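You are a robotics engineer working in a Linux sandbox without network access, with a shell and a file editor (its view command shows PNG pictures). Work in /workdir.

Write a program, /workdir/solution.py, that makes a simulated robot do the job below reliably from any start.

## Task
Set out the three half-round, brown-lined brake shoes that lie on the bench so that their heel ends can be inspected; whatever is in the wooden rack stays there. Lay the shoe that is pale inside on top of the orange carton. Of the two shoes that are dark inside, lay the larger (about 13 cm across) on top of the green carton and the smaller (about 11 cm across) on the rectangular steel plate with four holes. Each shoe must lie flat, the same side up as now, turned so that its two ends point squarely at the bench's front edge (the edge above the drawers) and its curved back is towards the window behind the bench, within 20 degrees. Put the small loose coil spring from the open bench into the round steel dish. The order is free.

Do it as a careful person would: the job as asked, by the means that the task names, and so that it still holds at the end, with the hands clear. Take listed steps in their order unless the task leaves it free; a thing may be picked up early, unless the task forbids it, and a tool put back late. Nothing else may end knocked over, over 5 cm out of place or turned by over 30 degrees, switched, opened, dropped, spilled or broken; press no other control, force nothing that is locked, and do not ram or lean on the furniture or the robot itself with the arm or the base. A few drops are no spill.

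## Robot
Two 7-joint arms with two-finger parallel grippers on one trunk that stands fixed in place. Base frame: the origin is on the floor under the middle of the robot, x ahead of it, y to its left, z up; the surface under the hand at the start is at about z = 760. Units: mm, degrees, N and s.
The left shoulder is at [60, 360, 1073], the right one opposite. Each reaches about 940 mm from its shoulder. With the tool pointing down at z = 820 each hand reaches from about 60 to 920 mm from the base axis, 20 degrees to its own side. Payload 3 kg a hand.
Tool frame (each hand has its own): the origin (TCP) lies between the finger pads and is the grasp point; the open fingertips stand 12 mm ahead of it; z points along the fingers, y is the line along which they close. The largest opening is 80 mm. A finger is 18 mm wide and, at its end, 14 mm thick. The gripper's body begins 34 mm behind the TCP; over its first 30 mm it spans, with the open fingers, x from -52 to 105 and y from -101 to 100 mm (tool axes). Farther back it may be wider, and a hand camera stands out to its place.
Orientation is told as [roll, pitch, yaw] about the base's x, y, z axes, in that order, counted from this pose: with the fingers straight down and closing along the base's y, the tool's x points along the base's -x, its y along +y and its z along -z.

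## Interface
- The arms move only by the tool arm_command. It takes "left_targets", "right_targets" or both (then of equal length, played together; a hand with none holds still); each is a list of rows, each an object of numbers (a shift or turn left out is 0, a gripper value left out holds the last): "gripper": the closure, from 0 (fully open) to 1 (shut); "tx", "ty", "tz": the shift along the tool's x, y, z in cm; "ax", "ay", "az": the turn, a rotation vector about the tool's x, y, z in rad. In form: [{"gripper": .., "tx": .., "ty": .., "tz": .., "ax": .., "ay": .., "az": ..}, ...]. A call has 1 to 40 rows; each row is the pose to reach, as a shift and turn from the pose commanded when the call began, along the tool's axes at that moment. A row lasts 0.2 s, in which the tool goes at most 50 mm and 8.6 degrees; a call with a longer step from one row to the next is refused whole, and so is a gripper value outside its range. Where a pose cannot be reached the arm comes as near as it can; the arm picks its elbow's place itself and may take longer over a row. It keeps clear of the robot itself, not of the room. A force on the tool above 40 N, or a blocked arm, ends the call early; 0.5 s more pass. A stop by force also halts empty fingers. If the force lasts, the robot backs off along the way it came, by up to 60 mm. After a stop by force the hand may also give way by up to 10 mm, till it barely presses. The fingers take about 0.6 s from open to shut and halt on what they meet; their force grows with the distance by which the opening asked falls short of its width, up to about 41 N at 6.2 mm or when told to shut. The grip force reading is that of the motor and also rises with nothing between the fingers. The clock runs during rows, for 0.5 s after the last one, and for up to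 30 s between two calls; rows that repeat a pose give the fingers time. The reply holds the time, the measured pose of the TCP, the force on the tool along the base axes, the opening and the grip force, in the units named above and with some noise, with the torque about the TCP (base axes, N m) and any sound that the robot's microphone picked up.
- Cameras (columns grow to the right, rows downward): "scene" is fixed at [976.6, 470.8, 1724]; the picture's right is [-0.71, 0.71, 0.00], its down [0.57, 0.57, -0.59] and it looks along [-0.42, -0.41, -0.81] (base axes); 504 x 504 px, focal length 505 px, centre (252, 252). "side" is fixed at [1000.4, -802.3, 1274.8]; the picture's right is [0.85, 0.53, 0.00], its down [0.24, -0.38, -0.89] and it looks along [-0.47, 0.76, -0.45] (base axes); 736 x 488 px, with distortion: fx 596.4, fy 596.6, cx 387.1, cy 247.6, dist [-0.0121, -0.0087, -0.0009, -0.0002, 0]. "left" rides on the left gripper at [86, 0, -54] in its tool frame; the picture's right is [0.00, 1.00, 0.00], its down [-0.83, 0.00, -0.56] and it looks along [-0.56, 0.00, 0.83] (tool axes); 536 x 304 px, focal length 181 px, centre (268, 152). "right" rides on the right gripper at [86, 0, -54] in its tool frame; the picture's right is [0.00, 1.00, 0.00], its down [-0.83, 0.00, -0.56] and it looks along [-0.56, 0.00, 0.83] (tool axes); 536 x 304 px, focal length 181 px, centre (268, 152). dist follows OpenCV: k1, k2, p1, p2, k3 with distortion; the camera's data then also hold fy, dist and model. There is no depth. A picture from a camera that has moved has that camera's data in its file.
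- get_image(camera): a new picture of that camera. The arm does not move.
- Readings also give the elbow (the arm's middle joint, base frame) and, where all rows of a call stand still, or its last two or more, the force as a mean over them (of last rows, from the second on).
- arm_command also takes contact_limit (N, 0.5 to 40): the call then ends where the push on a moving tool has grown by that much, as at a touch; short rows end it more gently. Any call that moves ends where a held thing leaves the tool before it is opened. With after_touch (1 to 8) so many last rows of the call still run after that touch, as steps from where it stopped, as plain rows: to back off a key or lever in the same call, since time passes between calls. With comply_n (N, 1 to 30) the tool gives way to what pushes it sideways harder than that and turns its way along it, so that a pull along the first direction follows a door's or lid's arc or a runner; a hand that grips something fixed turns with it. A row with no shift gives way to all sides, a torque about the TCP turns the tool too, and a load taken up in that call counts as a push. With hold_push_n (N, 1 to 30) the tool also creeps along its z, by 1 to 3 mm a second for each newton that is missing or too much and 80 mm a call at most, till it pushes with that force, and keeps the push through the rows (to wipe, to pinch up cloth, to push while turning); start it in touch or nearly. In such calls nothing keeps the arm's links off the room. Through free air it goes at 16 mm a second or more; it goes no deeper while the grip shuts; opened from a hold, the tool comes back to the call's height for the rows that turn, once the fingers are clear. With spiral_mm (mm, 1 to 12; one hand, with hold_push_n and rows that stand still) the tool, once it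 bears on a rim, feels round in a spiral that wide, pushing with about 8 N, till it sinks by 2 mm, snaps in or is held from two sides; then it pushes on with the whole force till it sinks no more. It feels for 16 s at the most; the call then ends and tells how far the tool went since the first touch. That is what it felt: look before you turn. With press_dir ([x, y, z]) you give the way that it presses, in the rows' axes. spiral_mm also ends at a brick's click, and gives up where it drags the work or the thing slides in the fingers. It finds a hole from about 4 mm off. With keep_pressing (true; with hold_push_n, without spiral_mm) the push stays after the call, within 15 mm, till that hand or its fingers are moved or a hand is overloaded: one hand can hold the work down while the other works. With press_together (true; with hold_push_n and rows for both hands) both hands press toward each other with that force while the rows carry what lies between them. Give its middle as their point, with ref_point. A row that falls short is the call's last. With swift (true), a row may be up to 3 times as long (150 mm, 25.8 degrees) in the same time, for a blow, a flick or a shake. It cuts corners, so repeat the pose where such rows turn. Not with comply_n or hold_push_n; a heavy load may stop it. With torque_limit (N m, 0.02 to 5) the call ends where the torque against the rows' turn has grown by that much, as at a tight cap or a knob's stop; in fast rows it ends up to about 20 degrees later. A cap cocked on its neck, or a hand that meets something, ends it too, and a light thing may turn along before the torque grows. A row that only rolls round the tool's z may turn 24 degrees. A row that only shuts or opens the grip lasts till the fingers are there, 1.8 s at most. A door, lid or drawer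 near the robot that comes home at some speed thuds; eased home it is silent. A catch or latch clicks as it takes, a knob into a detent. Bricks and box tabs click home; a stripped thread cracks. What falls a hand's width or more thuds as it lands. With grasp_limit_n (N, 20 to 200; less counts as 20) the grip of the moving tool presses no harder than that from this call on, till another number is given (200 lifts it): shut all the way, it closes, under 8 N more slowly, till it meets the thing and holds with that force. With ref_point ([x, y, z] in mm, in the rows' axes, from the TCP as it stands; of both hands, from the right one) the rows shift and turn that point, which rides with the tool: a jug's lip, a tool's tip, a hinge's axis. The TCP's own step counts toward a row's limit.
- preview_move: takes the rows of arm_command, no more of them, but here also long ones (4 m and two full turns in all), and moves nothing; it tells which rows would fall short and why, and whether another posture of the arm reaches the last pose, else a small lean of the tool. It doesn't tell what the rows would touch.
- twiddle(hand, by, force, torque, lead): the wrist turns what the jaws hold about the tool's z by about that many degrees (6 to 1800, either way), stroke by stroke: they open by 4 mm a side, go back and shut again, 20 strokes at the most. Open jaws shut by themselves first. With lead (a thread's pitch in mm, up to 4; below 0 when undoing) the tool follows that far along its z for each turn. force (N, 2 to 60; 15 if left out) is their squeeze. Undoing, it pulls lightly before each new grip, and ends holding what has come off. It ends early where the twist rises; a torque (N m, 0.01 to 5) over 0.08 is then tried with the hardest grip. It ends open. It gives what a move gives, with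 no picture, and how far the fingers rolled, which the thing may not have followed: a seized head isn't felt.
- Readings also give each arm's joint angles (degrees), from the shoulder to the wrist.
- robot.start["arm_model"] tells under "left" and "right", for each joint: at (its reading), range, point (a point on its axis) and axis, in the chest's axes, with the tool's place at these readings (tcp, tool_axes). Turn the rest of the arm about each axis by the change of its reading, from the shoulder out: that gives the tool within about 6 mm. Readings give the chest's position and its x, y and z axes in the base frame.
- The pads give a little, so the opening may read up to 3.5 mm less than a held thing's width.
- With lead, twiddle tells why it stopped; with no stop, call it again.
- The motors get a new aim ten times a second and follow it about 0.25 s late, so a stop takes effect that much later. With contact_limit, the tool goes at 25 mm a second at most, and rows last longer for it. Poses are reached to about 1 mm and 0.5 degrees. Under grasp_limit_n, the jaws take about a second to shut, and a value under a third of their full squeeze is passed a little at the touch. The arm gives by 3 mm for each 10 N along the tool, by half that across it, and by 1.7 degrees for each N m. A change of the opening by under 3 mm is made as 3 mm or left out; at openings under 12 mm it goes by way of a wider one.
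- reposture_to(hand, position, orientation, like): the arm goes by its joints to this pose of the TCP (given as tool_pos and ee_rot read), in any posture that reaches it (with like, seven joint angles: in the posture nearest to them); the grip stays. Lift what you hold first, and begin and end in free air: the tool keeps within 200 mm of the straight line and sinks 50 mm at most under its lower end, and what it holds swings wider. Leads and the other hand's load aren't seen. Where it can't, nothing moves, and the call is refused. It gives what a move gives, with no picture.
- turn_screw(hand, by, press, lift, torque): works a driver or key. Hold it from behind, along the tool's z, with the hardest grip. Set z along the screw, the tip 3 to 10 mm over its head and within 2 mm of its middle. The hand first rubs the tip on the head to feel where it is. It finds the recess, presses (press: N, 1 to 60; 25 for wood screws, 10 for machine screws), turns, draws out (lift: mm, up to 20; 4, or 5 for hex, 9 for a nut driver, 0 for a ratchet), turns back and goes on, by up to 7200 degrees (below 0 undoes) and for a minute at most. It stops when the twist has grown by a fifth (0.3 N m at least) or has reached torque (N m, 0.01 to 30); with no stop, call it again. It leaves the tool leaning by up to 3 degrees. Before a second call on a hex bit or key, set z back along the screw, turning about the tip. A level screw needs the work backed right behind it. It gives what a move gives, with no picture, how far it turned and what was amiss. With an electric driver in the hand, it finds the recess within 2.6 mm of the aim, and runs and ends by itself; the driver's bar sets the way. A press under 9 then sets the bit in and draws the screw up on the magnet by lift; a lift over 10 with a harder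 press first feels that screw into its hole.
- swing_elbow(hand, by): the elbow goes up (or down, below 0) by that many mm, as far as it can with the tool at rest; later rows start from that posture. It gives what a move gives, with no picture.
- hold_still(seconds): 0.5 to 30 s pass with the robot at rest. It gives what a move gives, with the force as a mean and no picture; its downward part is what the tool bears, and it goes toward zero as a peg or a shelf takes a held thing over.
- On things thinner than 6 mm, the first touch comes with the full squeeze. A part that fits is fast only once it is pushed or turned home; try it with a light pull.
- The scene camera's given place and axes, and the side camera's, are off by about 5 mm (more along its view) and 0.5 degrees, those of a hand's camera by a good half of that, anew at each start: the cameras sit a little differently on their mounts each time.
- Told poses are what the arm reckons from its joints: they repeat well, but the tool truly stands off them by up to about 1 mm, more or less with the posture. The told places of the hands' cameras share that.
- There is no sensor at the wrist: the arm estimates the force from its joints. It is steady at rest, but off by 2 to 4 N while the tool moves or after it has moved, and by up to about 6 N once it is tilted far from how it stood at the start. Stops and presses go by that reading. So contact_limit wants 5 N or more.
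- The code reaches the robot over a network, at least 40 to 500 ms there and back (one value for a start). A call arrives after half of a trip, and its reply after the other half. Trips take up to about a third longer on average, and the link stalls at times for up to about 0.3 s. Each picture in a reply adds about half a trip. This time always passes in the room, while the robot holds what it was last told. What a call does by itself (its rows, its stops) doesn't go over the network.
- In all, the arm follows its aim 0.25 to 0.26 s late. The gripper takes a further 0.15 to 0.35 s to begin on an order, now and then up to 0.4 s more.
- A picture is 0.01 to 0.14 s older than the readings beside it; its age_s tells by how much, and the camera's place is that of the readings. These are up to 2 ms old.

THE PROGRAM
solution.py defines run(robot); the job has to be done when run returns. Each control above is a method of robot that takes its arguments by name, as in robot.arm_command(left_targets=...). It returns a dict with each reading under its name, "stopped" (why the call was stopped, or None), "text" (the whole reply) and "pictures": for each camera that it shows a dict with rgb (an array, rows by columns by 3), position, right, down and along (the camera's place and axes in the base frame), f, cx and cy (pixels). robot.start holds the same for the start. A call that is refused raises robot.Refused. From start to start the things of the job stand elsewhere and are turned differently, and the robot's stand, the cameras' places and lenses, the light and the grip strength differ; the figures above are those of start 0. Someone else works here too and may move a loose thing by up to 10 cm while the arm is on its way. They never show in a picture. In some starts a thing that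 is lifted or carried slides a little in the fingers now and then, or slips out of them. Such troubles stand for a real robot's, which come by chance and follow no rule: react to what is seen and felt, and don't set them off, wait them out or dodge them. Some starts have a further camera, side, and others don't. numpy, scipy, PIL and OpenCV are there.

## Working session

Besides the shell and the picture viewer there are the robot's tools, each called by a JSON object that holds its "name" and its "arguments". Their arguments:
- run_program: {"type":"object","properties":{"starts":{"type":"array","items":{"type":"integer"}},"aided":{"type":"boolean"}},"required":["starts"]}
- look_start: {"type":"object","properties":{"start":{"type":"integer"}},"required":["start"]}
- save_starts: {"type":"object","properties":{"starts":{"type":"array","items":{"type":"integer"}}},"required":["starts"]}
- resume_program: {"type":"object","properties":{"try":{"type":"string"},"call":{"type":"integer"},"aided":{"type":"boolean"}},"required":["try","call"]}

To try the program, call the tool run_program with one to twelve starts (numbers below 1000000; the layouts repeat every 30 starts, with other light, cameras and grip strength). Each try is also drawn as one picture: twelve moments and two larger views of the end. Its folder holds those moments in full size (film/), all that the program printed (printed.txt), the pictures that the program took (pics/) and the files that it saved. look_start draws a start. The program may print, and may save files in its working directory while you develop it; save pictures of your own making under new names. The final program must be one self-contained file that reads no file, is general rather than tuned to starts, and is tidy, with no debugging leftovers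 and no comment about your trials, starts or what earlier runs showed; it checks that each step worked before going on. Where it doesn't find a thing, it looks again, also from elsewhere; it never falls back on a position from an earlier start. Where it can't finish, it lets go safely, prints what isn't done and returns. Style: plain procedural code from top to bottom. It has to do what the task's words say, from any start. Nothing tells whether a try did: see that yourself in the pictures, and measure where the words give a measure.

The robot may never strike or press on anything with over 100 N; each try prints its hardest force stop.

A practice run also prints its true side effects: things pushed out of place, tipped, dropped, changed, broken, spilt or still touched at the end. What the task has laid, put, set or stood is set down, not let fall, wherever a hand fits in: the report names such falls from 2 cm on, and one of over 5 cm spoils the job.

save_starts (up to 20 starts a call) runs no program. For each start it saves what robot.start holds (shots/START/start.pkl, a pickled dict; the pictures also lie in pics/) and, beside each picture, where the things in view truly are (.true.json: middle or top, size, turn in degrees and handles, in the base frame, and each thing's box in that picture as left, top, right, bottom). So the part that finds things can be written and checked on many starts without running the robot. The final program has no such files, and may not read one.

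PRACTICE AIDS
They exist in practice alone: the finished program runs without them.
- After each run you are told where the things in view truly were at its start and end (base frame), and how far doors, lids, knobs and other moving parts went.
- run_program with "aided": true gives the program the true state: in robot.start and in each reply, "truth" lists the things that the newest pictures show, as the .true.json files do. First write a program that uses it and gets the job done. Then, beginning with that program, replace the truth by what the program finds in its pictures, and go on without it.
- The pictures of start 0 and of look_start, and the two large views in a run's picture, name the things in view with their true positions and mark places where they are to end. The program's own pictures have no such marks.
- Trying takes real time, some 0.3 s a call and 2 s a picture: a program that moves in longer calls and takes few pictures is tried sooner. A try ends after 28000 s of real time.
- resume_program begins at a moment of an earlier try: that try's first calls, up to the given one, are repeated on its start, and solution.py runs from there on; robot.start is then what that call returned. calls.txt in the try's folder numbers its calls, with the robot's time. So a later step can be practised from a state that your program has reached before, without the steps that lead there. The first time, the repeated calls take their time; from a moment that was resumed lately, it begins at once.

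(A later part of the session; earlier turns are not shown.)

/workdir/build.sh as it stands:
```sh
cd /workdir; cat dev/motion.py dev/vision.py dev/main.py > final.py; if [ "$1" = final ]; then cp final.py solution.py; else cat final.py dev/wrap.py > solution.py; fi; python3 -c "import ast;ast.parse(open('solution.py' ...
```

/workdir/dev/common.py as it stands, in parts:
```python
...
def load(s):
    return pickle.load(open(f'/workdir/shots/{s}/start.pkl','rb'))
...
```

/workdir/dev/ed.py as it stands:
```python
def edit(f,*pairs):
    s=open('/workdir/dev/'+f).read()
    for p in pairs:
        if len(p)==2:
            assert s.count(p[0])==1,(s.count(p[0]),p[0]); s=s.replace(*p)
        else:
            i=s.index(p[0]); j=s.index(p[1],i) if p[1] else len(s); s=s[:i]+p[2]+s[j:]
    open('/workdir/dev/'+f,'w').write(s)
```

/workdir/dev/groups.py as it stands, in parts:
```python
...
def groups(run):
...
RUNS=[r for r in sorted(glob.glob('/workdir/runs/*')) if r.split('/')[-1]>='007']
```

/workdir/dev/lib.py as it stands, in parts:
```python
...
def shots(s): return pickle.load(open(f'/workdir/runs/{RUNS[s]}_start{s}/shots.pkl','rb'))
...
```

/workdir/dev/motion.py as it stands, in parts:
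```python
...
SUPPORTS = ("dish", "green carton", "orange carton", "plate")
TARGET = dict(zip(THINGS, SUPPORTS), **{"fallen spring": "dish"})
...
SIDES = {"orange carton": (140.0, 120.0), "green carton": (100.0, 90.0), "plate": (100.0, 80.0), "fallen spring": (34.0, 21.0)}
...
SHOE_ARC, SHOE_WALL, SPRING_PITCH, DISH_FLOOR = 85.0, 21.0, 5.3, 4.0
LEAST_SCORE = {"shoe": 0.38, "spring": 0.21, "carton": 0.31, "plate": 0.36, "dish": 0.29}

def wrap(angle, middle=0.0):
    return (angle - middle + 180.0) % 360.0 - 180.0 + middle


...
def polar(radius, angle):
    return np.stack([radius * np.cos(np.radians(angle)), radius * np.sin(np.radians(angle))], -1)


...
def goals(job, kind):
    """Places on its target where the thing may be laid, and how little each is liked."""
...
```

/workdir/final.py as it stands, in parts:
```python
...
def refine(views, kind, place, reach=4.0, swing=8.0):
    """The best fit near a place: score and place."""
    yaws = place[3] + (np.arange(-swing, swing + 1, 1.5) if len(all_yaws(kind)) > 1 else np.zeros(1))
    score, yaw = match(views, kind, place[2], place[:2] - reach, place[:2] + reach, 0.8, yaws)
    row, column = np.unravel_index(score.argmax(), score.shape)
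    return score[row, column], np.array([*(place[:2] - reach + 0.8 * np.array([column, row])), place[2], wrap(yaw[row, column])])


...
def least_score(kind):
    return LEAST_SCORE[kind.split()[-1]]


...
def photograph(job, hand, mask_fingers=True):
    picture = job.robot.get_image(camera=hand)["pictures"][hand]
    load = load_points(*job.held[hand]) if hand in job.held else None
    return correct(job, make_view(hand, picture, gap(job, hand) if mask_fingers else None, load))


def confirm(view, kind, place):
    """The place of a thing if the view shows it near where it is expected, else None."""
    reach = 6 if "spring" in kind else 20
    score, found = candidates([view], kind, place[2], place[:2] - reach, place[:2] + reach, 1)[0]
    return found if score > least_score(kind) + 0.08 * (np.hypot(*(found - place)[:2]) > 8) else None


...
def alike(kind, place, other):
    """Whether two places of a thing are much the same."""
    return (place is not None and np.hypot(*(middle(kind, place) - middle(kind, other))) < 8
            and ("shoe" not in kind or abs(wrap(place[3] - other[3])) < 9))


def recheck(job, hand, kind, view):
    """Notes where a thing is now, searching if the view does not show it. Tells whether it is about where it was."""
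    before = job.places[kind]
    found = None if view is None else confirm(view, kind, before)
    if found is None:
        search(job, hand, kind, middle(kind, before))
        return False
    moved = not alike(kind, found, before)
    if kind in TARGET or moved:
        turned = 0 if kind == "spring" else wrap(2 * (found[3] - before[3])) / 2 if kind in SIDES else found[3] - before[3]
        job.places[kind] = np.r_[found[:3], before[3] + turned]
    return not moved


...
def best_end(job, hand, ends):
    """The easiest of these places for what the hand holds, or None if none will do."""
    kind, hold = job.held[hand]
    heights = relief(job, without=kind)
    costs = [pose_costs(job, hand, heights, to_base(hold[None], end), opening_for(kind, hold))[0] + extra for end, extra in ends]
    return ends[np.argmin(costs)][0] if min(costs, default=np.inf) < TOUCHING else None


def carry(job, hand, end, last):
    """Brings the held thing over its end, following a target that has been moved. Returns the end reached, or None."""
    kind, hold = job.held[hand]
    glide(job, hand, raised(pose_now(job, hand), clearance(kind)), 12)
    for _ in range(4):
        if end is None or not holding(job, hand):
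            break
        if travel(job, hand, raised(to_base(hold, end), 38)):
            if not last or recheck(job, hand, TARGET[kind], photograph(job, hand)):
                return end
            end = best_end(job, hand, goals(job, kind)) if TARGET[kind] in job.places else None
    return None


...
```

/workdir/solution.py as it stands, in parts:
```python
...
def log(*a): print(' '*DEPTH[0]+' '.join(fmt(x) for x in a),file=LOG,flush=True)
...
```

```bash
cd /workdir && sed -n '10,200p' runs/012_start45/log.txt | cut -c1-200; echo; grep -n -B16 -A8 'release at 9' runs/012_start42/log.txt | cut -c1-200
```

```text
< survey [2.0 -1.8 -0.9 0.0 0.1 0.0] [-1.2 -3.4 1.9 -0.2 -0.1 0.1] 0.16 [492 12.4 760 25] [491 11.8 760 23 0.0]
> lay spring 30.00 n 119
 < plan (1.51 left [0.0 0.0 23 0.0 0.0] [720 241 764 40] True)
 > pick_up left spring [0.0 0.0 23 0.0 0.0] n 119
  recheck spring True [443 74 760 0.0] score (0.45) err [-1.0 -0.2 0.0 0.0] tilt 0.00
  recheck spring True [443 74 760 0.0] score (0.49) err [-1.0 -0.2 0.0 0.0] tilt 0.00
 < pick_up True t 187.50 gap 19.10 (spring [0.4 -0.4 24 0.3 0.1]) [443 73 784 0.3 0.1] [-10.4 32 41 136 -49 27 72]
 > carry left [720 241 764 40] True n 126
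  recheck dish True [720 241 760 0.0] score (0.42) err [0.0 1.2 0.0 0.0] tilt 0.00
 < carry [720 241 764 40] t 192.50 gap 19.10 (spring [0.4 -0.4 24 0.3 0.1]) [721 241 825 40 0.2] [-18.1 46 32 97 -31 46 68]
  release at -0.10 gap 18.90 STOPPED
 < set_down True t 200.50 gap 43.00  [720 241 832 40 0.1] [-18.4 45 33 97 -31 48 69]
 > inspect spring left n 133
  recheck dish True [720 241 760 0.0] score (0.42) err [0.0 1.2 0.0 0.0] tilt 0.00
  recheck spring True [720 240 764 40] score (0.38) err [-1.0 -0.8 0.0 0.0] tilt 0.00
> lay large dark shoe 30.00 n 135
 < plan (0.00 right [48 0.0 14.5 -90 0.0] [697 -452 850 0.2] True)
 > pick_up right large dark shoe [48 0.0 14.5 -90 0.0] n 136
  recheck large dark shoe True [554 -244 760 86] score (0.63) err [-0.9 0.8 0.0 1.0] tilt 0.00
   > search right large dark shoe [557 -213] n 140
    identify large dark shoe True [549 -171 760 100] score (0.59) err [-0.3 0.4 0.0 2.0] tilt 0.00
   < search True
  recheck large dark shoe False [549 -171 760 100] score (0.59) err [-0.3 0.4 0.0 2.0] tilt 0.00
 < pick_up False t 226.10 gap 80.00  [541 -155 899 -4.3 25] [-26 32 50 114 -13.2 68 36]
 < plan (0.00 right [48 0.0 14.5 -90 0.0] [697 -452 850 0.2] True)
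 > pick_up right large dark shoe [48 0.0 14.5 -90 0.0] n 150
  recheck large dark shoe True [549 -171 760 98] score (0.64) err [-0.3 0.4 0.0 0.5] tilt 0.00
  recheck large dark shoe True [548 -171 760 102] score (0.69) err [-1.1 0.4 0.0 3.5] tilt 0.00
 < pick_up True t 240.00 gap 21.80 (large dark shoe [48 4.1 14.7 -87 -0.2]) [539 -123 775 11.2 -0.2] [-13.4 37 36 126 -45 30 46]
 > carry right [697 -452 850 0.2] True n 158
  recheck green carton True [730 -452 760 121] score (0.38) err [0.4 0.4 0.0 0.0] tilt 0.00
 < carry [697 -452 850 0.2] t 247.50 gap 21.80 (large dark shoe [48 4.1 14.7 -87 -0.2]) [747 -447 902 -87 -0.1] [-24 38 20.0 92 -15.2 54 88]
  release at 0.10 gap 21.80 STOPPED
 < set_down True t 255.80 gap 43.90  [745 -448 909 -87 -0.2] [-23 36 19.0 93 -14.2 53 88]
 > inspect large dark shoe right n 165
  recheck large dark shoe True [698 -452 850 4.0] score (0.64) err [1.5 1.9 0.0 1.0] tilt 0.00
> lay pale shoe 30.00 n 167
 < plan (0.00 right [48 0.0 14.5 90 0.0] [492 -446 830 0.2] True)
 > pick_up right pale shoe [48 0.0 14.5 90 0.0] n 167
  recheck pale shoe True [493 11.6 760 22] score (0.76) err [1.6 -0.2 0.0 -1.0] tilt 0.00
  recheck pale shoe True [494 11.6 760 25] score (0.65) err [2.4 -0.2 0.0 2.0] tilt 0.00
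 < pick_up True t 275.50 gap 21.80 (pale shoe [46 -0.0 14.2 87 -0.1]) [538 32 774 115 -0.1] [-2.8 52 44 107 -52 44 -44]
 > carry right [492 -446 830 0.2] True n 175
  recheck orange carton False [526 -458 760 13.0] score (0.41) err [1.6 -11.0 0.0 0.0] tilt 0.00
  recheck orange carton False [534 -451 760 102] score (0.41) err [9.6 -3.8 0.0 0.0] tilt 0.00
  recheck orange carton False [526 -460 760 12.5] score (0.40) err [2.4 -13.4 0.0 0.0] tilt 0.00
  recheck orange carton False [534 -452 760 -78] score (0.40) err [10.4 -4.6 0.0 0.0] tilt 0.00
 < carry None t 292.10 gap 21.80 (pale shoe [46 -0.0 14.2 87 -0.1]) [539 -461 882 87 -0.1] [-75 19.6 61 138 -30 37 -78]
   release at 0.10 gap 21.80 STOPPED
  < set_down True t 303.30 gap 43.90  [612 -608 819 87 -0.0] [-65 42 42 112 -42 42 -85]
 < put_aside True
 > inspect pale shoe right n 189
  recheck pale shoe True [565 -606 760 -3.5] score (0.72) err [1.6 -0.1 0.0 -0.5] tilt 0.00
 < plan (0.00 right [48 0.0 14.5 90 0.0] [501 -452 830 0.2] True)
 > pick_up right pale shoe [48 0.0 14.5 90 0.0] n 191
  recheck pale shoe True [565 -606 760 -3.5] score (0.72) err [1.6 -0.1 0.0 -0.5] tilt 0.00
  recheck pale shoe True [565 -607 760 -2.0] score (0.66) err [1.6 -0.9 0.0 1.0] tilt 0.00
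 < pick_up True t 316.20 gap 21.80 (pale shoe [46 0.5 14.6 90 -0.1]) [614 -608 775 88 -0.1] [-62 47 38 110 -45 39 -84]
 > carry right [501 -452 830 0.2] True n 199
  recheck orange carton False [526 -461 760 -168] score (0.42) err [2.4 -14.2 0.0 0.0] tilt 0.00
  recheck orange carton False [534 -452 760 -258] score (0.40) err [10.4 -5.4 0.0 0.0] tilt 0.00
  recheck orange carton False [526 -461 760 -348] score (0.42) err [2.4 -14.2 0.0 0.0] tilt 0.00
  recheck orange carton True [526 -461 760 -348] score (0.39) err [2.4 -14.2 0.0 0.0] tilt 0.00
 < carry [493 -461 830 0.2] t 330.20 gap 21.80 (pale shoe [46 0.5 14.6 90 -0.1]) [540 -460 882 90 -0.4] [-75 19.5 61 138 -29 36 -82]
  release at -0.60 gap 21.80 STOPPED
 < set_down True t 339.60 gap 43.90  [539 -461 888 90 -0.0] [-75 18.2 62 138 -27 37 -83]
 > inspect pale shoe right n 212
  recheck pale shoe True [493 -460 830 1.0] score (0.70) err [1.7 -0.5 0.0 1.0] tilt 0.00
> lay small dark shoe 30.00 n 214
 < plan (0.00 left [38 0.0 14.5 -90 0.0] [659 95 768 0.2] True)
  CALL 216 reposture_to {'hand': 'right', 'position': [420.0, -520.0, 1060.0], 'orientation': [0, 0, 0], 'like': [-23.965785157618832, -26.283263553128762, 0.0, 147.1182900558911, -2.540786694139211e-
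 > pick_up left small dark shoe [38 0.0 14.5 -90 0.0] n 216
  recheck small dark shoe True [518 246 760 25] score (0.65) err [0.5 1.8 0.0 0.0] tilt 0.00
  recheck small dark shoe True [518 246 760 25] score (0.71) err [0.5 1.8 0.0 0.0] tilt 0.00
 < pick_up True t 363.20 gap 21.00 (small dark shoe [37 -1.2 15.1 -90 -0.3]) [553 262 775 -65 -0.3] [-19.8 30 26 133 -34 23 -30]
 > carry left [659 95 768 0.2] True n 224
  recheck plate True [686 95 760 170] score (0.52) err [0.4 -0.2 0.0 0.0] tilt 0.00
 < carry [659 95 768 0.2] t 368.30 gap 21.00 (small dark shoe [37 -1.2 15.1 -90 -0.3]) [696 94 822 -90 -0.5] [-4.7 49 33 92 -32 48 -49]
  release at -0.20 gap 21.00 STOPPED
 < set_down True t 376.80 gap 43.90  [696 94 828 -90 -0.3] [-4.4 48 32 92 -32 49 -50]
 > inspect small dark shoe left n 231
  recheck plate True [686 95 760 170] score (0.64) err [0.4 -0.2 0.0 0.0] tilt 0.00
  recheck small dark shoe True [659 93 768 -0.5] score (0.67) err [1.7 0.1 0.0 -0.5] tilt 0.00
> inspect small dark shoe n 233
 recheck plate True [686 95 760 170] score (0.65) err [0.4 -0.2 0.0 0.0] tilt 0.00
 recheck small dark shoe True [659 94 768 1.0] score (0.70) err [1.7 0.9 0.0 1.0] tilt 0.00
> inspect pale shoe n 235
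 recheck pale shoe True [493 -459 830 4.0] score (0.69) err [0.9 1.1 0.0 4.0] tilt 0.00
> inspect large dark shoe n 238
 recheck large dark shoe True [698 -453 850 4.0] score (0.59) err [1.5 0.3 0.0 1.0] tilt 0.00
> inspect spring n 240
 recheck dish True [720 241 760 0.0] score (0.46) err [0.0 1.2 0.0 0.0] tilt 0.00
 recheck spring True [720 240 764 40] score (0.42) err [-1.0 -0.8 0.0 0.0] tilt 0.00
END 404.50 cpu 131.52 (pale shoe [492 -460 830 0.0 0.0]) (orange carton [524 -447 760 -168 0.0]) (large dark shoe [697 -454 850 3.0 0.0]) (green carton [730 -452 760 122 0.0]) (small dark shoe [658 93

12- < plan (4.23 left [0.0 0.0 26 20.0 25] [913 263 764 160] True)
13- > pick_up left spring [0.0 0.0 26 20.0 25] n 119
14-  recheck spring True [664 103 760 0.0] score (0.24) err [0.2 -1.2 0.0 0.0] tilt 0.00
15-   > search left spring [664 103] n 123
16-    identify spring True [602 180 760 0.0] score (0.46 0.14 0.14 0.10) err [0.2 -1.2 0.0 0.0] tilt 0.00
17-   < search True
18-  recheck spring False [602 180 760 0.0] score (0.46 0.14 0.14 0.10) err [0.2 -1.2 0.0 0.0] tilt 0.00
19- < pick_up False t 172.30 gap 80.00  [634 196 908 50 25] [-36 40 53 107 -10.4 60 69]
20- < plan (4.23 left [0.0 0.0 26 40 25] [913 263 764 140] True)
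21- > pick_up left spring [0.0 0.0 26 40 25] n 133
22-  recheck spring True [601 179 760 0.0] score (0.37) err [-0.8 -2.2 0.0 0.0] tilt 0.00
23-  recheck spring True [602 180 760 0.0] score (0.38) err [0.0 -1.2 0.0 0.0] tilt 0.00
24- < pick_up True t 198.50 gap 18.80 (spring [0.1 0.1 25 40 25]) [602 180 785 40 25] [-29 50 45 109 -18.8 51 63]
25- > carry left [913 263 764 140] True n 140
26-  recheck dish True [913 263 760 0.0] score (0.34) err [-0.2 1.8 0.0 0.0] tilt 0.00
27- < carry [913 263 764 140] t 207.00 gap 18.50 (spring [0.1 0.1 25 40 25]) [912 262 827 -180 25] [-18.0 81 54 50 -72 47 -150]
28:  release at 9.80 gap 18.50 STOPPED
29- < set_down True t 215.30 gap 42.50  [913 262 844 -180 25] [-17.9 78 53 52 -70 48 -149]
30- > inspect spring left n 148
31-  recheck dish True [913 263 760 0.0] score (0.47) err [-0.2 1.8 0.0 0.0] tilt 0.00
32-  recheck spring True [908 263 764 140] score (0.42) err [0.8 0.6 0.0 0.0] tilt 0.00
33-> lay large dark shoe 30.00 n 150
34- < plan (1.00 right [39 -29 14.5 54 0.0] [589 -382 850 0.1] True)
35-  CALL 152 reposture_to {'hand': 'left', 'position': [420.0, 520.0, 1060.0], 'orientation': [0, 0, 0], 'like': [-23.966155650492805, -26.308419877290913, 0.0, 147.09965775433287, 0.0001233430650190
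36- > pick_up right large dark shoe [39 -29 14.5 54 0.0] n 152
```

```bash
cd /workdir/dev && cat groups.py lib.py | head -80; cd ..; python3 - <<'E'
import pickle,cv2,numpy as np
ims=[]
for run,ns in (('012_start45',(175,183)),('012_start48',(199,203)),('012_start48',(162,166))):
    S,_,_=pickle.load(open(f'runs/{run}/shots.pkl','rb'))
    s=[x for x in S if ns[0]<=x['n']<=ns[1] and 'carry' in x['tag']][0]
    print(run,s['n'],s['tag']); ims.append(cv2.resize(s['pic']['rgb'],None,fx=1.5,fy=1.5))
cv2.imwrite('/tmp/v.png',np.vstack(ims)[...,::-1])
E
```

```text
import sys; sys.path.insert(0,'/workdir/dev')
from lib import *
def groups(run):
    "yields tag, entries, views(lazy)"
    S,m,c=pickle.load(open(run+'/shots.pkl','rb')); job=SimpleNamespace(mount=m,cast=c); G=[]
    for e in S:
        t=e['tag'][-1]
        if G and t in('survey','search') and G[-1][0]==t and e['n']-G[-1][1][-1]['n']<=(6 if t=='survey' else 3) and (t=='survey' or len(G[-1][1])<5): G[-1][1].append(e)
        else: G.append((t,[e]))
    for t,E in G:
        if t=='survey':
            if len(E)<40: continue
            E=E[::2]
        P={}
        for e in E:
            for x in e['truth'] or []:
                if x['name'] in NAMES: P[NAMES[x['name']]]=np.r_[true_place(x),x['tilt']]
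        yield t,E,P,lambda E=E:[correct(job,make_view(e['hand'],e['pic'],None if e['gap']<30 and not e['held'] and e['tag'][-1]=='pick_up' else e['gap'],load_points(*e['held']) if e['held'] else None)) for e in E]
RUNS=[r for r in sorted(glob.glob('/workdir/runs/*')) if r.split('/')[-1]>='007']
import os,sys,time,pickle
sys.path.insert(0,'/workdir/dev')
from common import *
exec(open('/workdir/dev/motion.py').read()+open('/workdir/dev/vision.py').read()+open('/workdir/dev/main.py').read())
RUNS={0:'004',3:'004',5:'004',1:'005',2:'005',4:'005',6:'005',7:'005',8:'005',9:'005',10:'005',11:'005',14:'006',16:'006',17:'006'}
def shots(s): return pickle.load(open(f'/workdir/runs/{RUNS[s]}_start{s}/shots.pkl','rb'))
NAMES={'large aluminium brake shoe':'pale shoe','oily iron brake shoe':'large dark shoe','small iron brake shoe':'small dark shoe','clutch spring':'spring','brake shoes carton':'orange carton','piston kit carton':'green carton','sump plate':'plate','steel parts dish':'dish'}
def true_place(t):
    k=NAMES[t['name']]; c=np.array(t['centre'][:2]); yaw=t['yaw']
    if 'shoe' in k: yaw+=90; c=c-polar((RADIUS[k]*0.56-1.7),yaw)
    return np.array([*c,t['foot_top_z'][0],wrap(yaw)])
def places_of(tr): return {NAMES[t['name']]:true_place(t) for t in tr if t['name'] in NAMES}
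def survey_of(s):
    S=shots(s); sv=[e for e in S if e['tag']=='survey']; V=[make_view(e['hand'],e['pic'],80) for e in sv]
    f=f'/tmp/C{s}.pkl'; job=SimpleNamespace(mount={},cast={})
    if os.path.exists(f):
        job.mount,job.cast=pickle.load(open(f,'rb')); [correct(job,v) for v in V]
    else: calibrate(job,V); [correct(job,v) for v in V]; pickle.dump((job.mount,job.cast),open(f,'wb'))
    T={t['name']:t for e in sv for t in e['truth']}
    return job,V,T,S
def err(k,p,q):
    d=p-q; d[3]=wrap(d[3]) if 'shoe' in k else (wrap(2*d[3])/2 if k in SIDES else 0)
    if 'shoe' in k: d[:2]=turn(d[:2],-q[3])
    return d[[0,1,3]].round(1)
012_start45 178 ['lay', 'carry']
012_start48 202 ['lay', 'carry']
012_start48 165 ['lay', 'carry']
```

View /tmp/v.png

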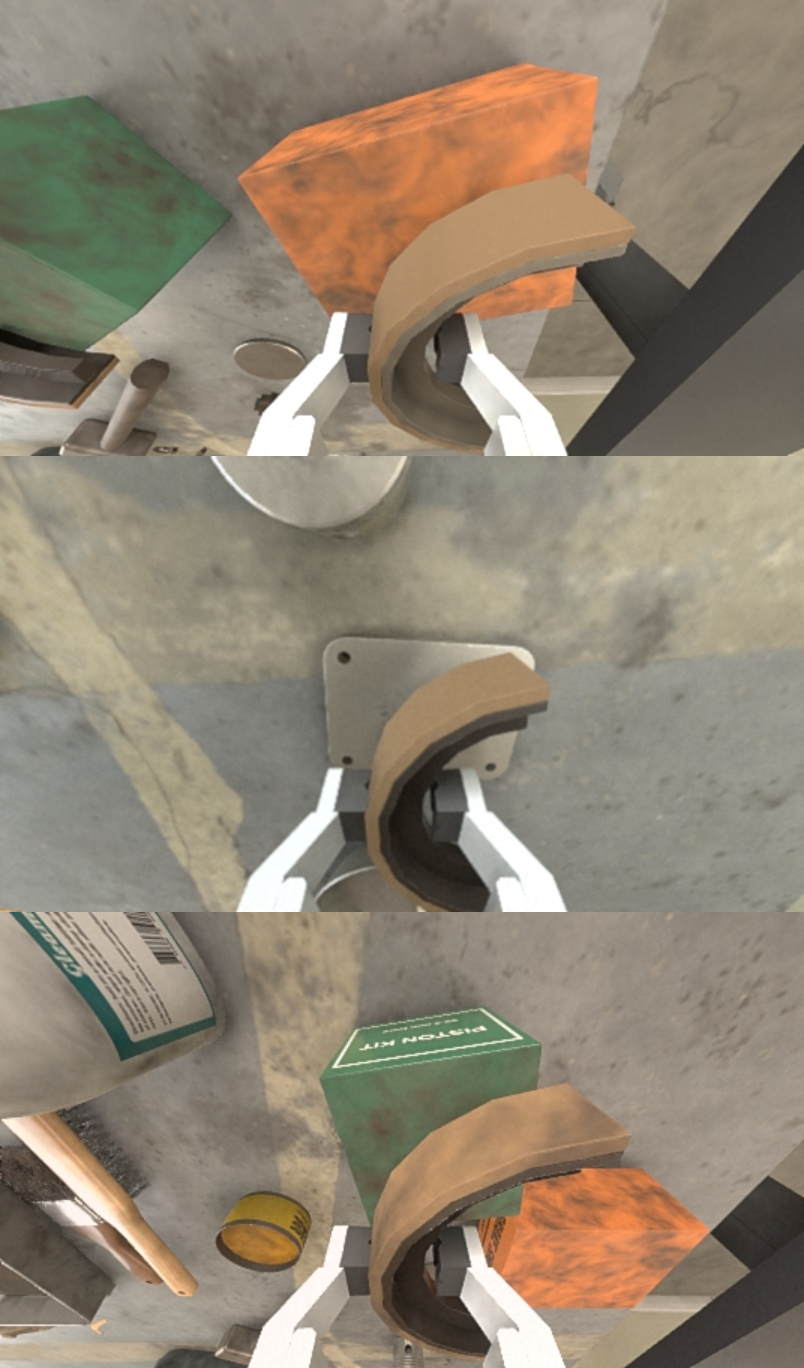

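```bash
cd /workdir/dev && cat > t_sup.py <<'E'
from groups import *
rng=np.random.default_rng(0); out=[]
for run in RUNS:
    if not os.path.exists(run+'/shots.pkl'): continue
    seen=set()
    for t,E,P,V in groups(run):
        e=E[0]
        if t!='carry' or not e['held']: continue
        k=TARGET[e['held'][0]]
        if k not in P or (k,round(e['tool'][0][0]/30),round(e['tool'][0][1]/30)) in seen: continue
        seen.add((k,round(e['tool'][0][0]/30),round(e['tool'][0][1]/30)))
        v=V(); p=P[k][:4]+np.r_[rng.normal(0,1,2),0,0]
        tr=refine(v,k,p,3.2,3)[0]
        wr=[refine(v,k,p+np.r_[polar(d,rng.uniform(0,360)),0,rng.uniform(-20,20)],3.2,3)[0] for d in (20,30,45,60,80,100)]
        out.append((k,run.split('/')[-1],tr,*wr))
pickle.dump(out,open('/tmp/sup.pkl','wb'))
for k in SUPPORTS:
    A=np.array([o[2:] for o in out if o[0]==k])
    print(k,len(A),'true',np.sort(A[:,0])[:8].round(2),'wrong top',np.sort(A[:,1:].ravel())[-8:].round(2),'p95',np.percentile(A[:,1:],95,0).round(2))
E
time python3 t_sup.py; cd ..; grep -l 'recheck \(dish\|plate\|.*carton\) False' runs/*/log.txt | tr '\n' ' '
```

```text
dish 39 true [0.12 0.25 0.33 0.35 0.36 0.37 0.37 0.39] wrong top [0.2  0.2  0.2  0.2  0.21 0.21 0.21 0.21] p95 [0.21 0.17 0.17 0.18 0.2  0.18]
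green carton 42 true [0.34 0.35 0.36 0.37 0.38 0.39 0.4  0.4 ] wrong top [0.23 0.23 0.23 0.26 0.27 0.27 0.27 0.3 ] p95 [0.26 0.21 0.2  0.2  0.2  0.2 ]
orange carton 41 true [0.4  0.47 0.47 0.47 0.48 0.49 0.5  0.5 ] wrong top [0.25 0.27 0.27 0.29 0.29 0.29 0.3  0.33] p95 [0.29 0.24 0.21 0.21 0.2  0.2 ]
plate 44 true [0.37 0.39 0.4  0.41 0.42 0.42 0.42 0.43] wrong top [0.25 0.25 0.25 0.25 0.25 0.27 0.29 0.3 ] p95 [0.23 0.23 0.25 0.25 0.25 0.25]
runs/008_start2/log.txt runs/008_start6/log.txt runs/008_start7/log.txt runs/008_start9/log.txt runs/009_start10/log.txt runs/009_start8/log.txt runs/010_start15/log.txt runs/011_start41/log.txt runs/012_start45/log.txt runs/012_start48/log.txt runs/012_start62/log.txt 
real	1m41.065s
user	1m38.339s
sys	0m2.145s
```

```bash
cd /workdir; grep 'recheck \(dish\|plate\|.*carton\) False' runs/*/log.txt | cut -c1-170 | awk -F: '!s[$1]++'; python3 - <<'E'
import pickle
for o in pickle.load(open('/tmp/sup.pkl','rb')):
    if o[0]=='dish' and o[2]<.34: print(o[:3])
E
grep -n 'dish' runs/008_start2/log.txt runs/008_start6/log.txt | cut -c1-150 | head -20
```

```text
runs/008_start2/log.txt: recheck green carton False None score (0.25 0.15) true [601 -384 760 46 0.0]
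runs/008_start6/log.txt: recheck green carton False [572 -530 760 124] score (0.36 0.19) err [-1.4 -0.6 0.0 0.0] tilt 0.00
runs/008_start7/log.txt:  recheck dish False None score (0.19 0.17) true [545 524 831 -112 28]
runs/008_start9/log.txt: recheck green carton False [820 -402 760 61] score (0.36 0.16) err [1.4 -0.4 0.0 0.0] tilt 0.00
runs/009_start10/log.txt:  recheck plate False [809 148 760 3.0] score (0.77) err [0.2 1.0 0.0 0.0] tilt 0.00
runs/009_start8/log.txt:  recheck plate False [862 169 760 1.0] score (0.62) err [-0.4 -0.8 0.0 0.0] tilt 0.00
runs/010_start15/log.txt:  recheck orange carton False [527 -458 760 13.0] score (0.47) err [3.2 -11.0 0.0 0.0] tilt 0.00
runs/011_start41/log.txt:  recheck green carton False [600 -438 760 80] score (0.71) err [0.4 -0.4 0.0 0.0] tilt 0.00
runs/012_start45/log.txt:  recheck orange carton False [526 -458 760 13.0] score (0.41) err [1.6 -11.0 0.0 0.0] tilt 0.00
runs/012_start48/log.txt:  recheck green carton False [778 -424 760 9.5] score (0.41) err [-3.6 -10.4 0.0 0.0] tilt 0.00
runs/012_start62/log.txt:  recheck plate False [799 136 760 80] score (0.44) err [8.2 -11.6 0.0 0.0] tilt 0.00
('dish', '008_start7', np.float64(0.25124701857566833))
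('dish', '008_start7', np.float64(0.11691325157880783))
('dish', '012_start42', np.float64(0.3267796039581299))
runs/008_start2/log.txt:2: identify dish True [600 172 760 0.0] score (0.43 0.19) err [-1.0 1.6 0.0 0.0] tilt 0.00
runs/008_start2/log.txt:26:  recheck dish True [600 172 760 0.0] score (0.41) err [-1.0 1.6 0.0 0.0] tilt 0.00
runs/008_start2/log.txt:31:  recheck dish True [600 172 760 0.0] score (0.48) err [-1.0 1.6 0.0 0.0] tilt 0.00
runs/008_start2/log.txt:101: recheck dish True [600 172 760 0.0] score (0.47) err [-1.0 1.6 0.0 0.0] tilt 0.00
runs/008_start2/log.txt:104: identify dish True [600 171 760 0.0] score (0.43 0.20) err [-1.0 0.8 0.0 0.0] tilt 0.00
runs/008_start2/log.txt:131: recheck dish True [600 171 760 0.0] score (0.47) err [-1.0 0.8 0.0 0.0] tilt 0.00
runs/008_start2/log.txt:136: identify dish True [600 171 760 0.0] score (0.45 0.19) err [-1.0 0.8 0.0 0.0] tilt 0.00
runs/008_start2/log.txt:163: recheck dish True [600 171 760 0.0] score (0.45) err [-1.0 0.8 0.0 0.0] tilt 0.00
runs/008_start2/log.txt:167: identify dish True [601 171 760 0.0] score (0.44 0.18) err [-0.2 0.8 0.0 0.0] tilt 0.00
runs/008_start2/log.txt:190: recheck dish True [601 171 760 0.0] score (0.46) err [-0.2 0.8 0.0 0.0] tilt 0.00
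runs/008_start2/log.txt:192:END 1115.60 cpu 340.78 (pale shoe [352 -322 830 -4.0 0.0]) (orange carton [385 -322 760 -75 0.0]) (large dark shoe [567 -3
runs/008_start6/log.txt:2: identify dish True [889 216 760 0.0] score (0.46 0.19) err [-0.2 0.4 0.0 0.0] tilt 0.00
runs/008_start6/log.txt:18:  recheck dish True [889 216 760 0.0] score (0.39) err [-0.2 0.4 0.0 0.0] tilt 0.00
runs/008_start6/log.txt:24:  recheck dish True [889 216 760 0.0] score (0.44) err [-0.2 0.4 0.0 0.0] tilt 0.00
runs/008_start6/log.txt:94: recheck dish True [889 216 760 0.0] score (0.45) err [-0.2 0.4 0.0 0.0] tilt 0.00
runs/008_start6/log.txt:96:END 410.40 cpu 95.94 (pale shoe [598 -336 830 -2.0 0.0]) (orange carton [634 -334 760 95 0.0]) (large dark shoe [538 -530 8
```

```bash
cd /workdir && sed -i 's/"carton": 0.31/"carton": 0.34/' dev/motion.py && cd dev && python3 - <<'E'
from ed import edit
edit('main.py',
('''    reach = 6 if "spring" in kind else 20
''','''    if kind in SUPPORTS:
        return place if refine([view], kind, place, 3.2, 3)[0] > least_score(kind) - 0.04 else None
    reach = 6 if "spring" in kind else 20
'''),
('''    moved = not alike(kind, found, before)
    if kind in TARGET or moved:
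        turned = 0 if kind == "spring" else wrap(2 * (found[3] - before[3])) / 2 if kind in SIDES else found[3] - before[3]
        job.places[kind] = np.r_[found[:3], before[3] + turned]
    return not moved
''','''    turned = 0 if kind == "spring" else wrap(2 * (found[3] - before[3])) / 2 if kind in SIDES else found[3] - before[3]
    job.places[kind] = np.r_[found[:3], before[3] + turned]
    return alike(kind, found, before)
'''),
('''def carry(job, hand, end, last):
    """Brings the held thing over its end, following a target that has been moved. Returns the end reached, or None."""
''','''def carry(job, hand, end, check_target):
    """Brings the held thing over its end, following a target that has been moved. Returns the end reached, or None."""
'''),
('''            if not last or recheck(job, hand, TARGET[kind], photograph(job, hand)):
                return end
            end = best_end(job, hand, goals(job, kind)) if TARGET[kind] in job.places else None
''','''            if not check_target or recheck(job, hand, TARGET[kind], photograph(job, hand)):
                return end
            end = best_end(job, hand, goals(job, kind)) if TARGET[kind] in job.places else None
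            check_target = False
'''))
E
cd .. && bash build.sh && python3 -m pyflakes final.py 2>&1 | head; awk '{ if (length>140) n++ } END {print n+0}' final.py
```

```text
1074 solution.py
python3.13: No module named pyflakes
5
```

```bash
cd /workdir && cat >> solution.py <<'E'
_lay=lay; _done=set()
def lay(job,thing,most):
    t=TARGET[thing]
    if t not in _done and t in job.places:
        _done.add(t); job.places[t]=job.places[t]+np.r_[polar(45,job.robot.rng.uniform(0,360)),0,10]; log('SHIFTED',t,job.places[t])
    return _lay(job,thing,most)
E
```

```text
(no output)
```

{"name": "run_program", "arguments": {"starts": [75,78], "aided": true}}

```text
start 75: the program ran to its end; ended at 367 s after 247 calls; force stops 0; side effects: none; picture: runs/013_start75/film.png
truly, at the start (base frame, mm): large aluminium brake shoe middle [520.0, 25.0, 772.0], turned -67.0 degrees; brake shoes carton middle [524.0, -447.0, 795.0], turned -168.0 degrees; oily iron brake shoe middle [558.0, -213.0, 772.0], turned -5.0 degrees; piston kit carton middle [730.0, -452.0, 805.0], turned 122.0 degrees; small iron brake shoe middle [541.0, 255.0, 772.0], turned -65.0 degrees; sump plate middle [686.0, 95.0, 764.0], turned 170.0 degrees; clutch spring middle [444.0, 74.0, 777.0], turned -27.0 degrees; steel parts dish middle [720.0, 240.0, 773.0], turned -90.0 degrees; short black screwdriver middle [819.0, 364.0, 771.0], turned 21.0 degrees; piston middle [740.0, -20.0, 782.0], turned -90.0 degrees; thrust plate middle [700.0, -240.0, 763.0], turned -90.0 degrees; dark oily rag middle [736.0, 447.0, 770.0], its own corners [[699.0, 493.0, 769.0], [711.0, 404.0, 760.0], [821.0, 395.0, 760.0], [801.0, 488.0, 760.0]], 56% lying open; long red screwdriver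 middle [965.0, 402.0, 770.0], turned 41.0 degrees; gasket crumb middle [845.0, 398.0, 760.0], turned -90.0 degrees; drive sprocket middle [720.0, -120.0, 764.0], turned -90.0 degrees
truly, at the end (base frame, mm): large aluminium brake shoe middle [522.0, -445.0, 842.0], turned -90.0 degrees; brake shoes carton middle [524.0, -447.0, 795.0], turned -168.0 degrees; oily iron brake shoe middle [727.0, -451.0, 862.0], turned -88.0 degrees; piston kit carton middle [730.0, -452.0, 805.0], turned 122.0 degrees; small iron brake shoe middle [683.0, 92.0, 780.0], turned -88.0 degrees; sump plate middle [686.0, 95.0, 764.0], turned 170.0 degrees; clutch spring middle [721.0, 240.0, 781.0], turned -23.0 degrees; steel parts dish middle [720.0, 240.0, 773.0], turned -90.0 degrees; dark oily rag middle [736.0, 447.0, 770.0], its own corners [[699.0, 493.0, 769.0], [711.0, 404.0, 760.0], [821.0, 395.0, 760.0], [801.0, 488.0, 760.0]], 56% lying open
truly, parts that move: degreaser spray bottle trigger turns from 0 (shut) to 20 (open) degrees: -0 at the start, -0 to -0 on the way, -0 at the end; carton flap turns from 0 (shut) to 150 (open) degrees: -0 at the start, -0 to -0 on the way, -0 at the end; top drawer slides from 0 (shut) to 340 (open) mm: 0 at the start, 0 to 0 on the way, 0 at the end; right cupboard door turns from 0 (shut) to 100 (open) degrees: 0 at the start, 0 to 0 on the way, 0 at the end

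start 78: the program ran to its end; ended at 418 s after 242 calls; force stops 0; side effects: none; picture: runs/013_start78/film.png
truly, at the start (base frame, mm): large aluminium brake shoe middle [545.0, 292.0, 772.0], turned 33.0 degrees; brake shoes carton middle [645.0, -272.0, 795.0], turned 1.0 degrees; oily iron brake shoe middle [573.0, -23.0, 772.0], turned -100.0 degrees; piston kit carton middle [782.0, -414.0, 805.0], turned -81.0 degrees; small iron brake shoe middle [565.0, 445.0, 772.0], turned -167.0 degrees; sump plate middle [757.0, 188.0, 764.0], turned 176.0 degrees; clutch spring middle [639.0, 174.0, 777.0], turned 71.0 degrees; steel parts dish middle [770.0, 340.0, 773.0], turned -90.0 degrees; thrust plate middle [750.0, -140.0, 763.0], turned -90.0 degrees; drive sprocket middle [770.0, -20.0, 764.0], turned -90.0 degrees; piston middle [790.0, 80.0, 782.0], turned -90.0 degrees; dark oily rag middle [786.0, 547.0, 770.0], its own corners [[749.0, 593.0, 769.0], [762.0, 504.0, 760.0], [871.0, 494.0, 760.0], [851.0, 588.0, 760.0]], 56% lying open; short black screwdriver middle [869.0, 464.0, 771.0], turned 21.0 degrees; grease tin middle [940.0, -260.0, 780.0], turned -90.0 degrees
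truly, at the end (base frame, mm): large aluminium brake shoe middle [642.0, -275.0, 842.0], turned -92.0 degrees; brake shoes carton middle [645.0, -272.0, 795.0], turned 1.0 degrees; oily iron brake shoe middle [780.0, -413.0, 862.0], turned -92.0 degrees; piston kit carton middle [782.0, -414.0, 805.0], turned -81.0 degrees; small iron brake shoe middle [754.0, 186.0, 780.0], turned -92.0 degrees; sump plate middle [757.0, 188.0, 764.0], turned 176.0 degrees; clutch spring middle [771.0, 339.0, 781.0], turned 88.0 degrees; steel parts dish middle [770.0, 340.0, 773.0], turned -90.0 degrees; alternator pulley middle [447.0, 916.0, 878.0], turned to -0.0 degrees (shut 0.0, open 360.0)
truly, parts that move: alternator pulley turns from 0 (shut) to 360 (open) degrees: -0 at the start, -0 to -0 on the way, -0 at the end; degreaser spray bottle trigger turns from 0 (shut) to 20 (open) degrees: -0 at the start, -0 to -0 on the way, -0 at the end; carton flap turns from 0 (shut) to 150 (open) degrees: -0 at the start, -0 to -0 on the way, -0 at the end; top drawer slides from 0 (shut) to 340 (open) mm: 0 at the start, 0 to 0 on the way, 0 at the end; right cupboard door turns from 0 (shut) to 100 (open) degrees: 0 at the start, 0 to 0 on the way, 0 at the end
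```

```bash
cd /workdir && python3 dev/sum.py 013; grep -h 'SHIFTED\|recheck \(dish\|plate\|.*carton\)\|STOP ' runs/013_*/log.txt | cut -c1-140
```

```text
75 366.90 2mm/0d 2mm/2d 3mm/2d 1mm | picks 4 nopick 0 slips 0 search 4 failed 0 surveys 1 repost 0 maxcost 1.54 
78 418.00 3mm/-2d 1mm/-2d 2mm/-2d 1mm | picks 4 nopick 0 slips 0 search 4 failed 0 surveys 1 repost 0 maxcost 2.58 
SHIFTED dish [724 285 760 10.0]
  recheck dish False [718 240 760 0.0] score (0.39) err [-1.5 -0.1 0.0 0.0] tilt 0.00
  recheck dish True [718 240 760 0.0] score () err [-1.5 -0.1 0.0 0.0] tilt 0.00
SHIFTED green carton [713 -492 760 132]
  recheck green carton False [730 -451 760 121] score (0.69) err [0.1 0.9 0.0 0.0] tilt 0.00
SHIFTED orange carton [569 -446 760 22]
  recheck orange carton False [525 -447 760 12.5] score (0.90) err [0.6 -0.0 0.0 0.0] tilt 0.00
SHIFTED plate [653 63 760 180]
  recheck plate False [685 95 760 170] score (0.75) err [-0.8 -0.2 0.0 0.0] tilt 0.00
  recheck plate True [685 95 760 170] score () err [-0.8 -0.2 0.0 0.0] tilt 0.00
 recheck plate True [685 95 760 170] score () err [-0.8 -0.2 0.0 0.0] tilt 0.00
 recheck dish True [718 240 760 0.0] score () err [-1.5 -0.1 0.0 0.0] tilt 0.00
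SHIFTED dish [737 309 760 10.0]
  recheck dish False [769 339 760 0.0] score (0.46) err [-0.6 -1.4 0.0 0.0] tilt 0.00
  recheck dish True [769 339 760 0.0] score () err [-0.6 -1.4 0.0 0.0] tilt 0.00
SHIFTED green carton [784 -368 760 110]
  recheck green carton False [781 -414 760 100] score (0.75) err [-1.5 0.4 0.0 0.0] tilt 0.00
SHIFTED orange carton [605 -295 760 11.0]
  recheck orange carton False [644 -271 760 1.0] score (0.85) err [-1.1 0.5 0.0 0.0] tilt 0.00
SHIFTED plate [775 228 760 186]
  recheck plate False [757 188 760 176] score (0.77) err [-0.3 -0.2 0.0 0.0] tilt 0.00
  recheck plate True [757 188 760 176] score () err [-0.3 -0.2 0.0 0.0] tilt 0.00
 recheck plate True [757 188 760 176] score () err [-0.3 -0.2 0.0 0.0] tilt 0.00
 recheck dish True [769 339 760 0.0] score () err [-0.6 -1.4 0.0 0.0] tilt 0.00
```

```bash
cd /workdir && bash build.sh final && awk 'length>130 {print FILENAME":"NR": "length}' final.py | wc -l && awk 'length>130 {print NR": "$0}' final.py && python3 - <<'E'
import ast,re,collections
src=open('/workdir/final.py').read(); t=ast.parse(src)
names=collections.Counter(n.id for n in ast.walk(t) if isinstance(n,ast.Name) and isinstance(n.ctx,ast.Load))
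for n in t.body:
    if isinstance(n,ast.FunctionDef):
        if not names[n.name]: print('unused fn',n.name)
        loads={x.id for x in ast.walk(n) if isinstance(x,ast.Name) and isinstance(x.ctx,ast.Load)}
        st={x.id for x in ast.walk(n) if isinstance(x,ast.Name) and isinstance(x.ctx,ast.Store)}|{a.arg for a in n.args.args}
        if st-loads-{'_'}: print(n.name,'unused',st-loads-{'_'})
        if not ast.get_docstring(n): print('nodoc',n.name,end='; ')
    elif isinstance(n,ast.Assign):
        for x in ast.walk(n):
            if isinstance(x,ast.Name) and isinstance(x.ctx,ast.Store) and not names[x.id]: print('unused const',x.id)
E
```

```text
1000 solution.py
15
235:     return [(np.array([*(centre - polar(0.56 * RADIUS[kind] + back, yaw)), foot, yaw]), ((yaw - job.heading) / 5) ** 2 + (back / 6) ** 2)
410:                          lattice((-16, 16), side * (opening / 2 + np.array([2, 36])), (-30,))]) for side in (1, -1) if opening is not None]
498:         return [("slope", top, arc(7.2), 0.35), ("slope", top, arc(10.8), -0.35), ("edge", top, arc(7.2), 0.15), ("edge", top, arc(10.8), 0.15)]
505:         return [("edge", top, arc(RADIUS[kind]), 0.7), ("edge", DISH_FLOOR, arc(46), 0.3), ("hidden", top, arc(RADIUS[kind]), 0.2)]
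509:         return [("edge", top, box(length, width, 10), 0.6), ("slope", top, holes, 0.4), ("hidden", top, box(length, width, 10), 0.25)]
511:     return [("edge", top, box(length, width, 0), 1.0), (kind.split()[0], top, face, 0.4), ("hidden", top, box(length, width, 0), 0.2)]
526:             np.add.at(kernels[name, height], (half + at.imag.astype(int), half + at.real.astype(int)), weight / len(at) * (normals * spin) ** order)
579:             fit = cv2.matchTemplate(grain[j][r - 18:r + 19, c - 18:c + 19], grain[i][r - 12:r + 13, c - 12:c + 13], cv2.TM_CCOEFF_NORMED)
582:                 dx, dy = [(after - before) / (4 * peak - 2 * after - 2 * before + 1e-6) for before, peak, after in (fit[y, x - 1:x + 2], fit[y - 1:y + 2, x])]
600:         return np.concatenate([(hit(*a, mounts) - hit(*b, mounts)).ravel() for a, b in pairs] + [mounts / np.repeat([3, 0.3, 3, 0.3], 3)])
608:         colours = [rectify(view, view.log + view.cast, *patch)[covered(view, *patch, 1.3)[0]] for view in views if view.hand == hand]
645:             points[:, 2] -= terms @ least_squares(lambda tilt: terms[level][::40] @ tilt - points[level, 2][::40], np.zeros(3), loss="cauchy").x
666:     slant, _ = least_squares(lambda line: line[0] * (rows - rows.mean()) + line[1] - front, [0, np.median(front)], loss="cauchy").x
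936:     hand = hand or min(SIDE, key=lambda side: viewpoint(job, side, point, 175, pose_now(job, side)[3])[0] - SIDE[side] * point[1] / 200)
987:                           yaw=dict.fromkeys(SIDE, 0.0), mount=dict.fromkeys(SIDE, np.zeros(6)), cast=dict.fromkeys(SIDE, np.zeros(3, np.float32)),
nodoc wrap; nodoc turn; nodoc polar; nodoc lattice; nodoc tool_axes; nodoc to_thing; nodoc shoulder; nodoc stamp; nodoc grow; nodoc lookup; nodoc intrusion; nodoc opening_for; nodoc pose_costs; nodoc tool_pose; nodoc pose_now; nodoc gap; nodoc raised; nodoc line; nodoc blur; nodoc all_yaws; nodoc form_now; nodoc forget; nodoc least_score; nodoc photograph; nodoc survey_poses; nodoc top_of; nodoc holding; nodoc run; 
```

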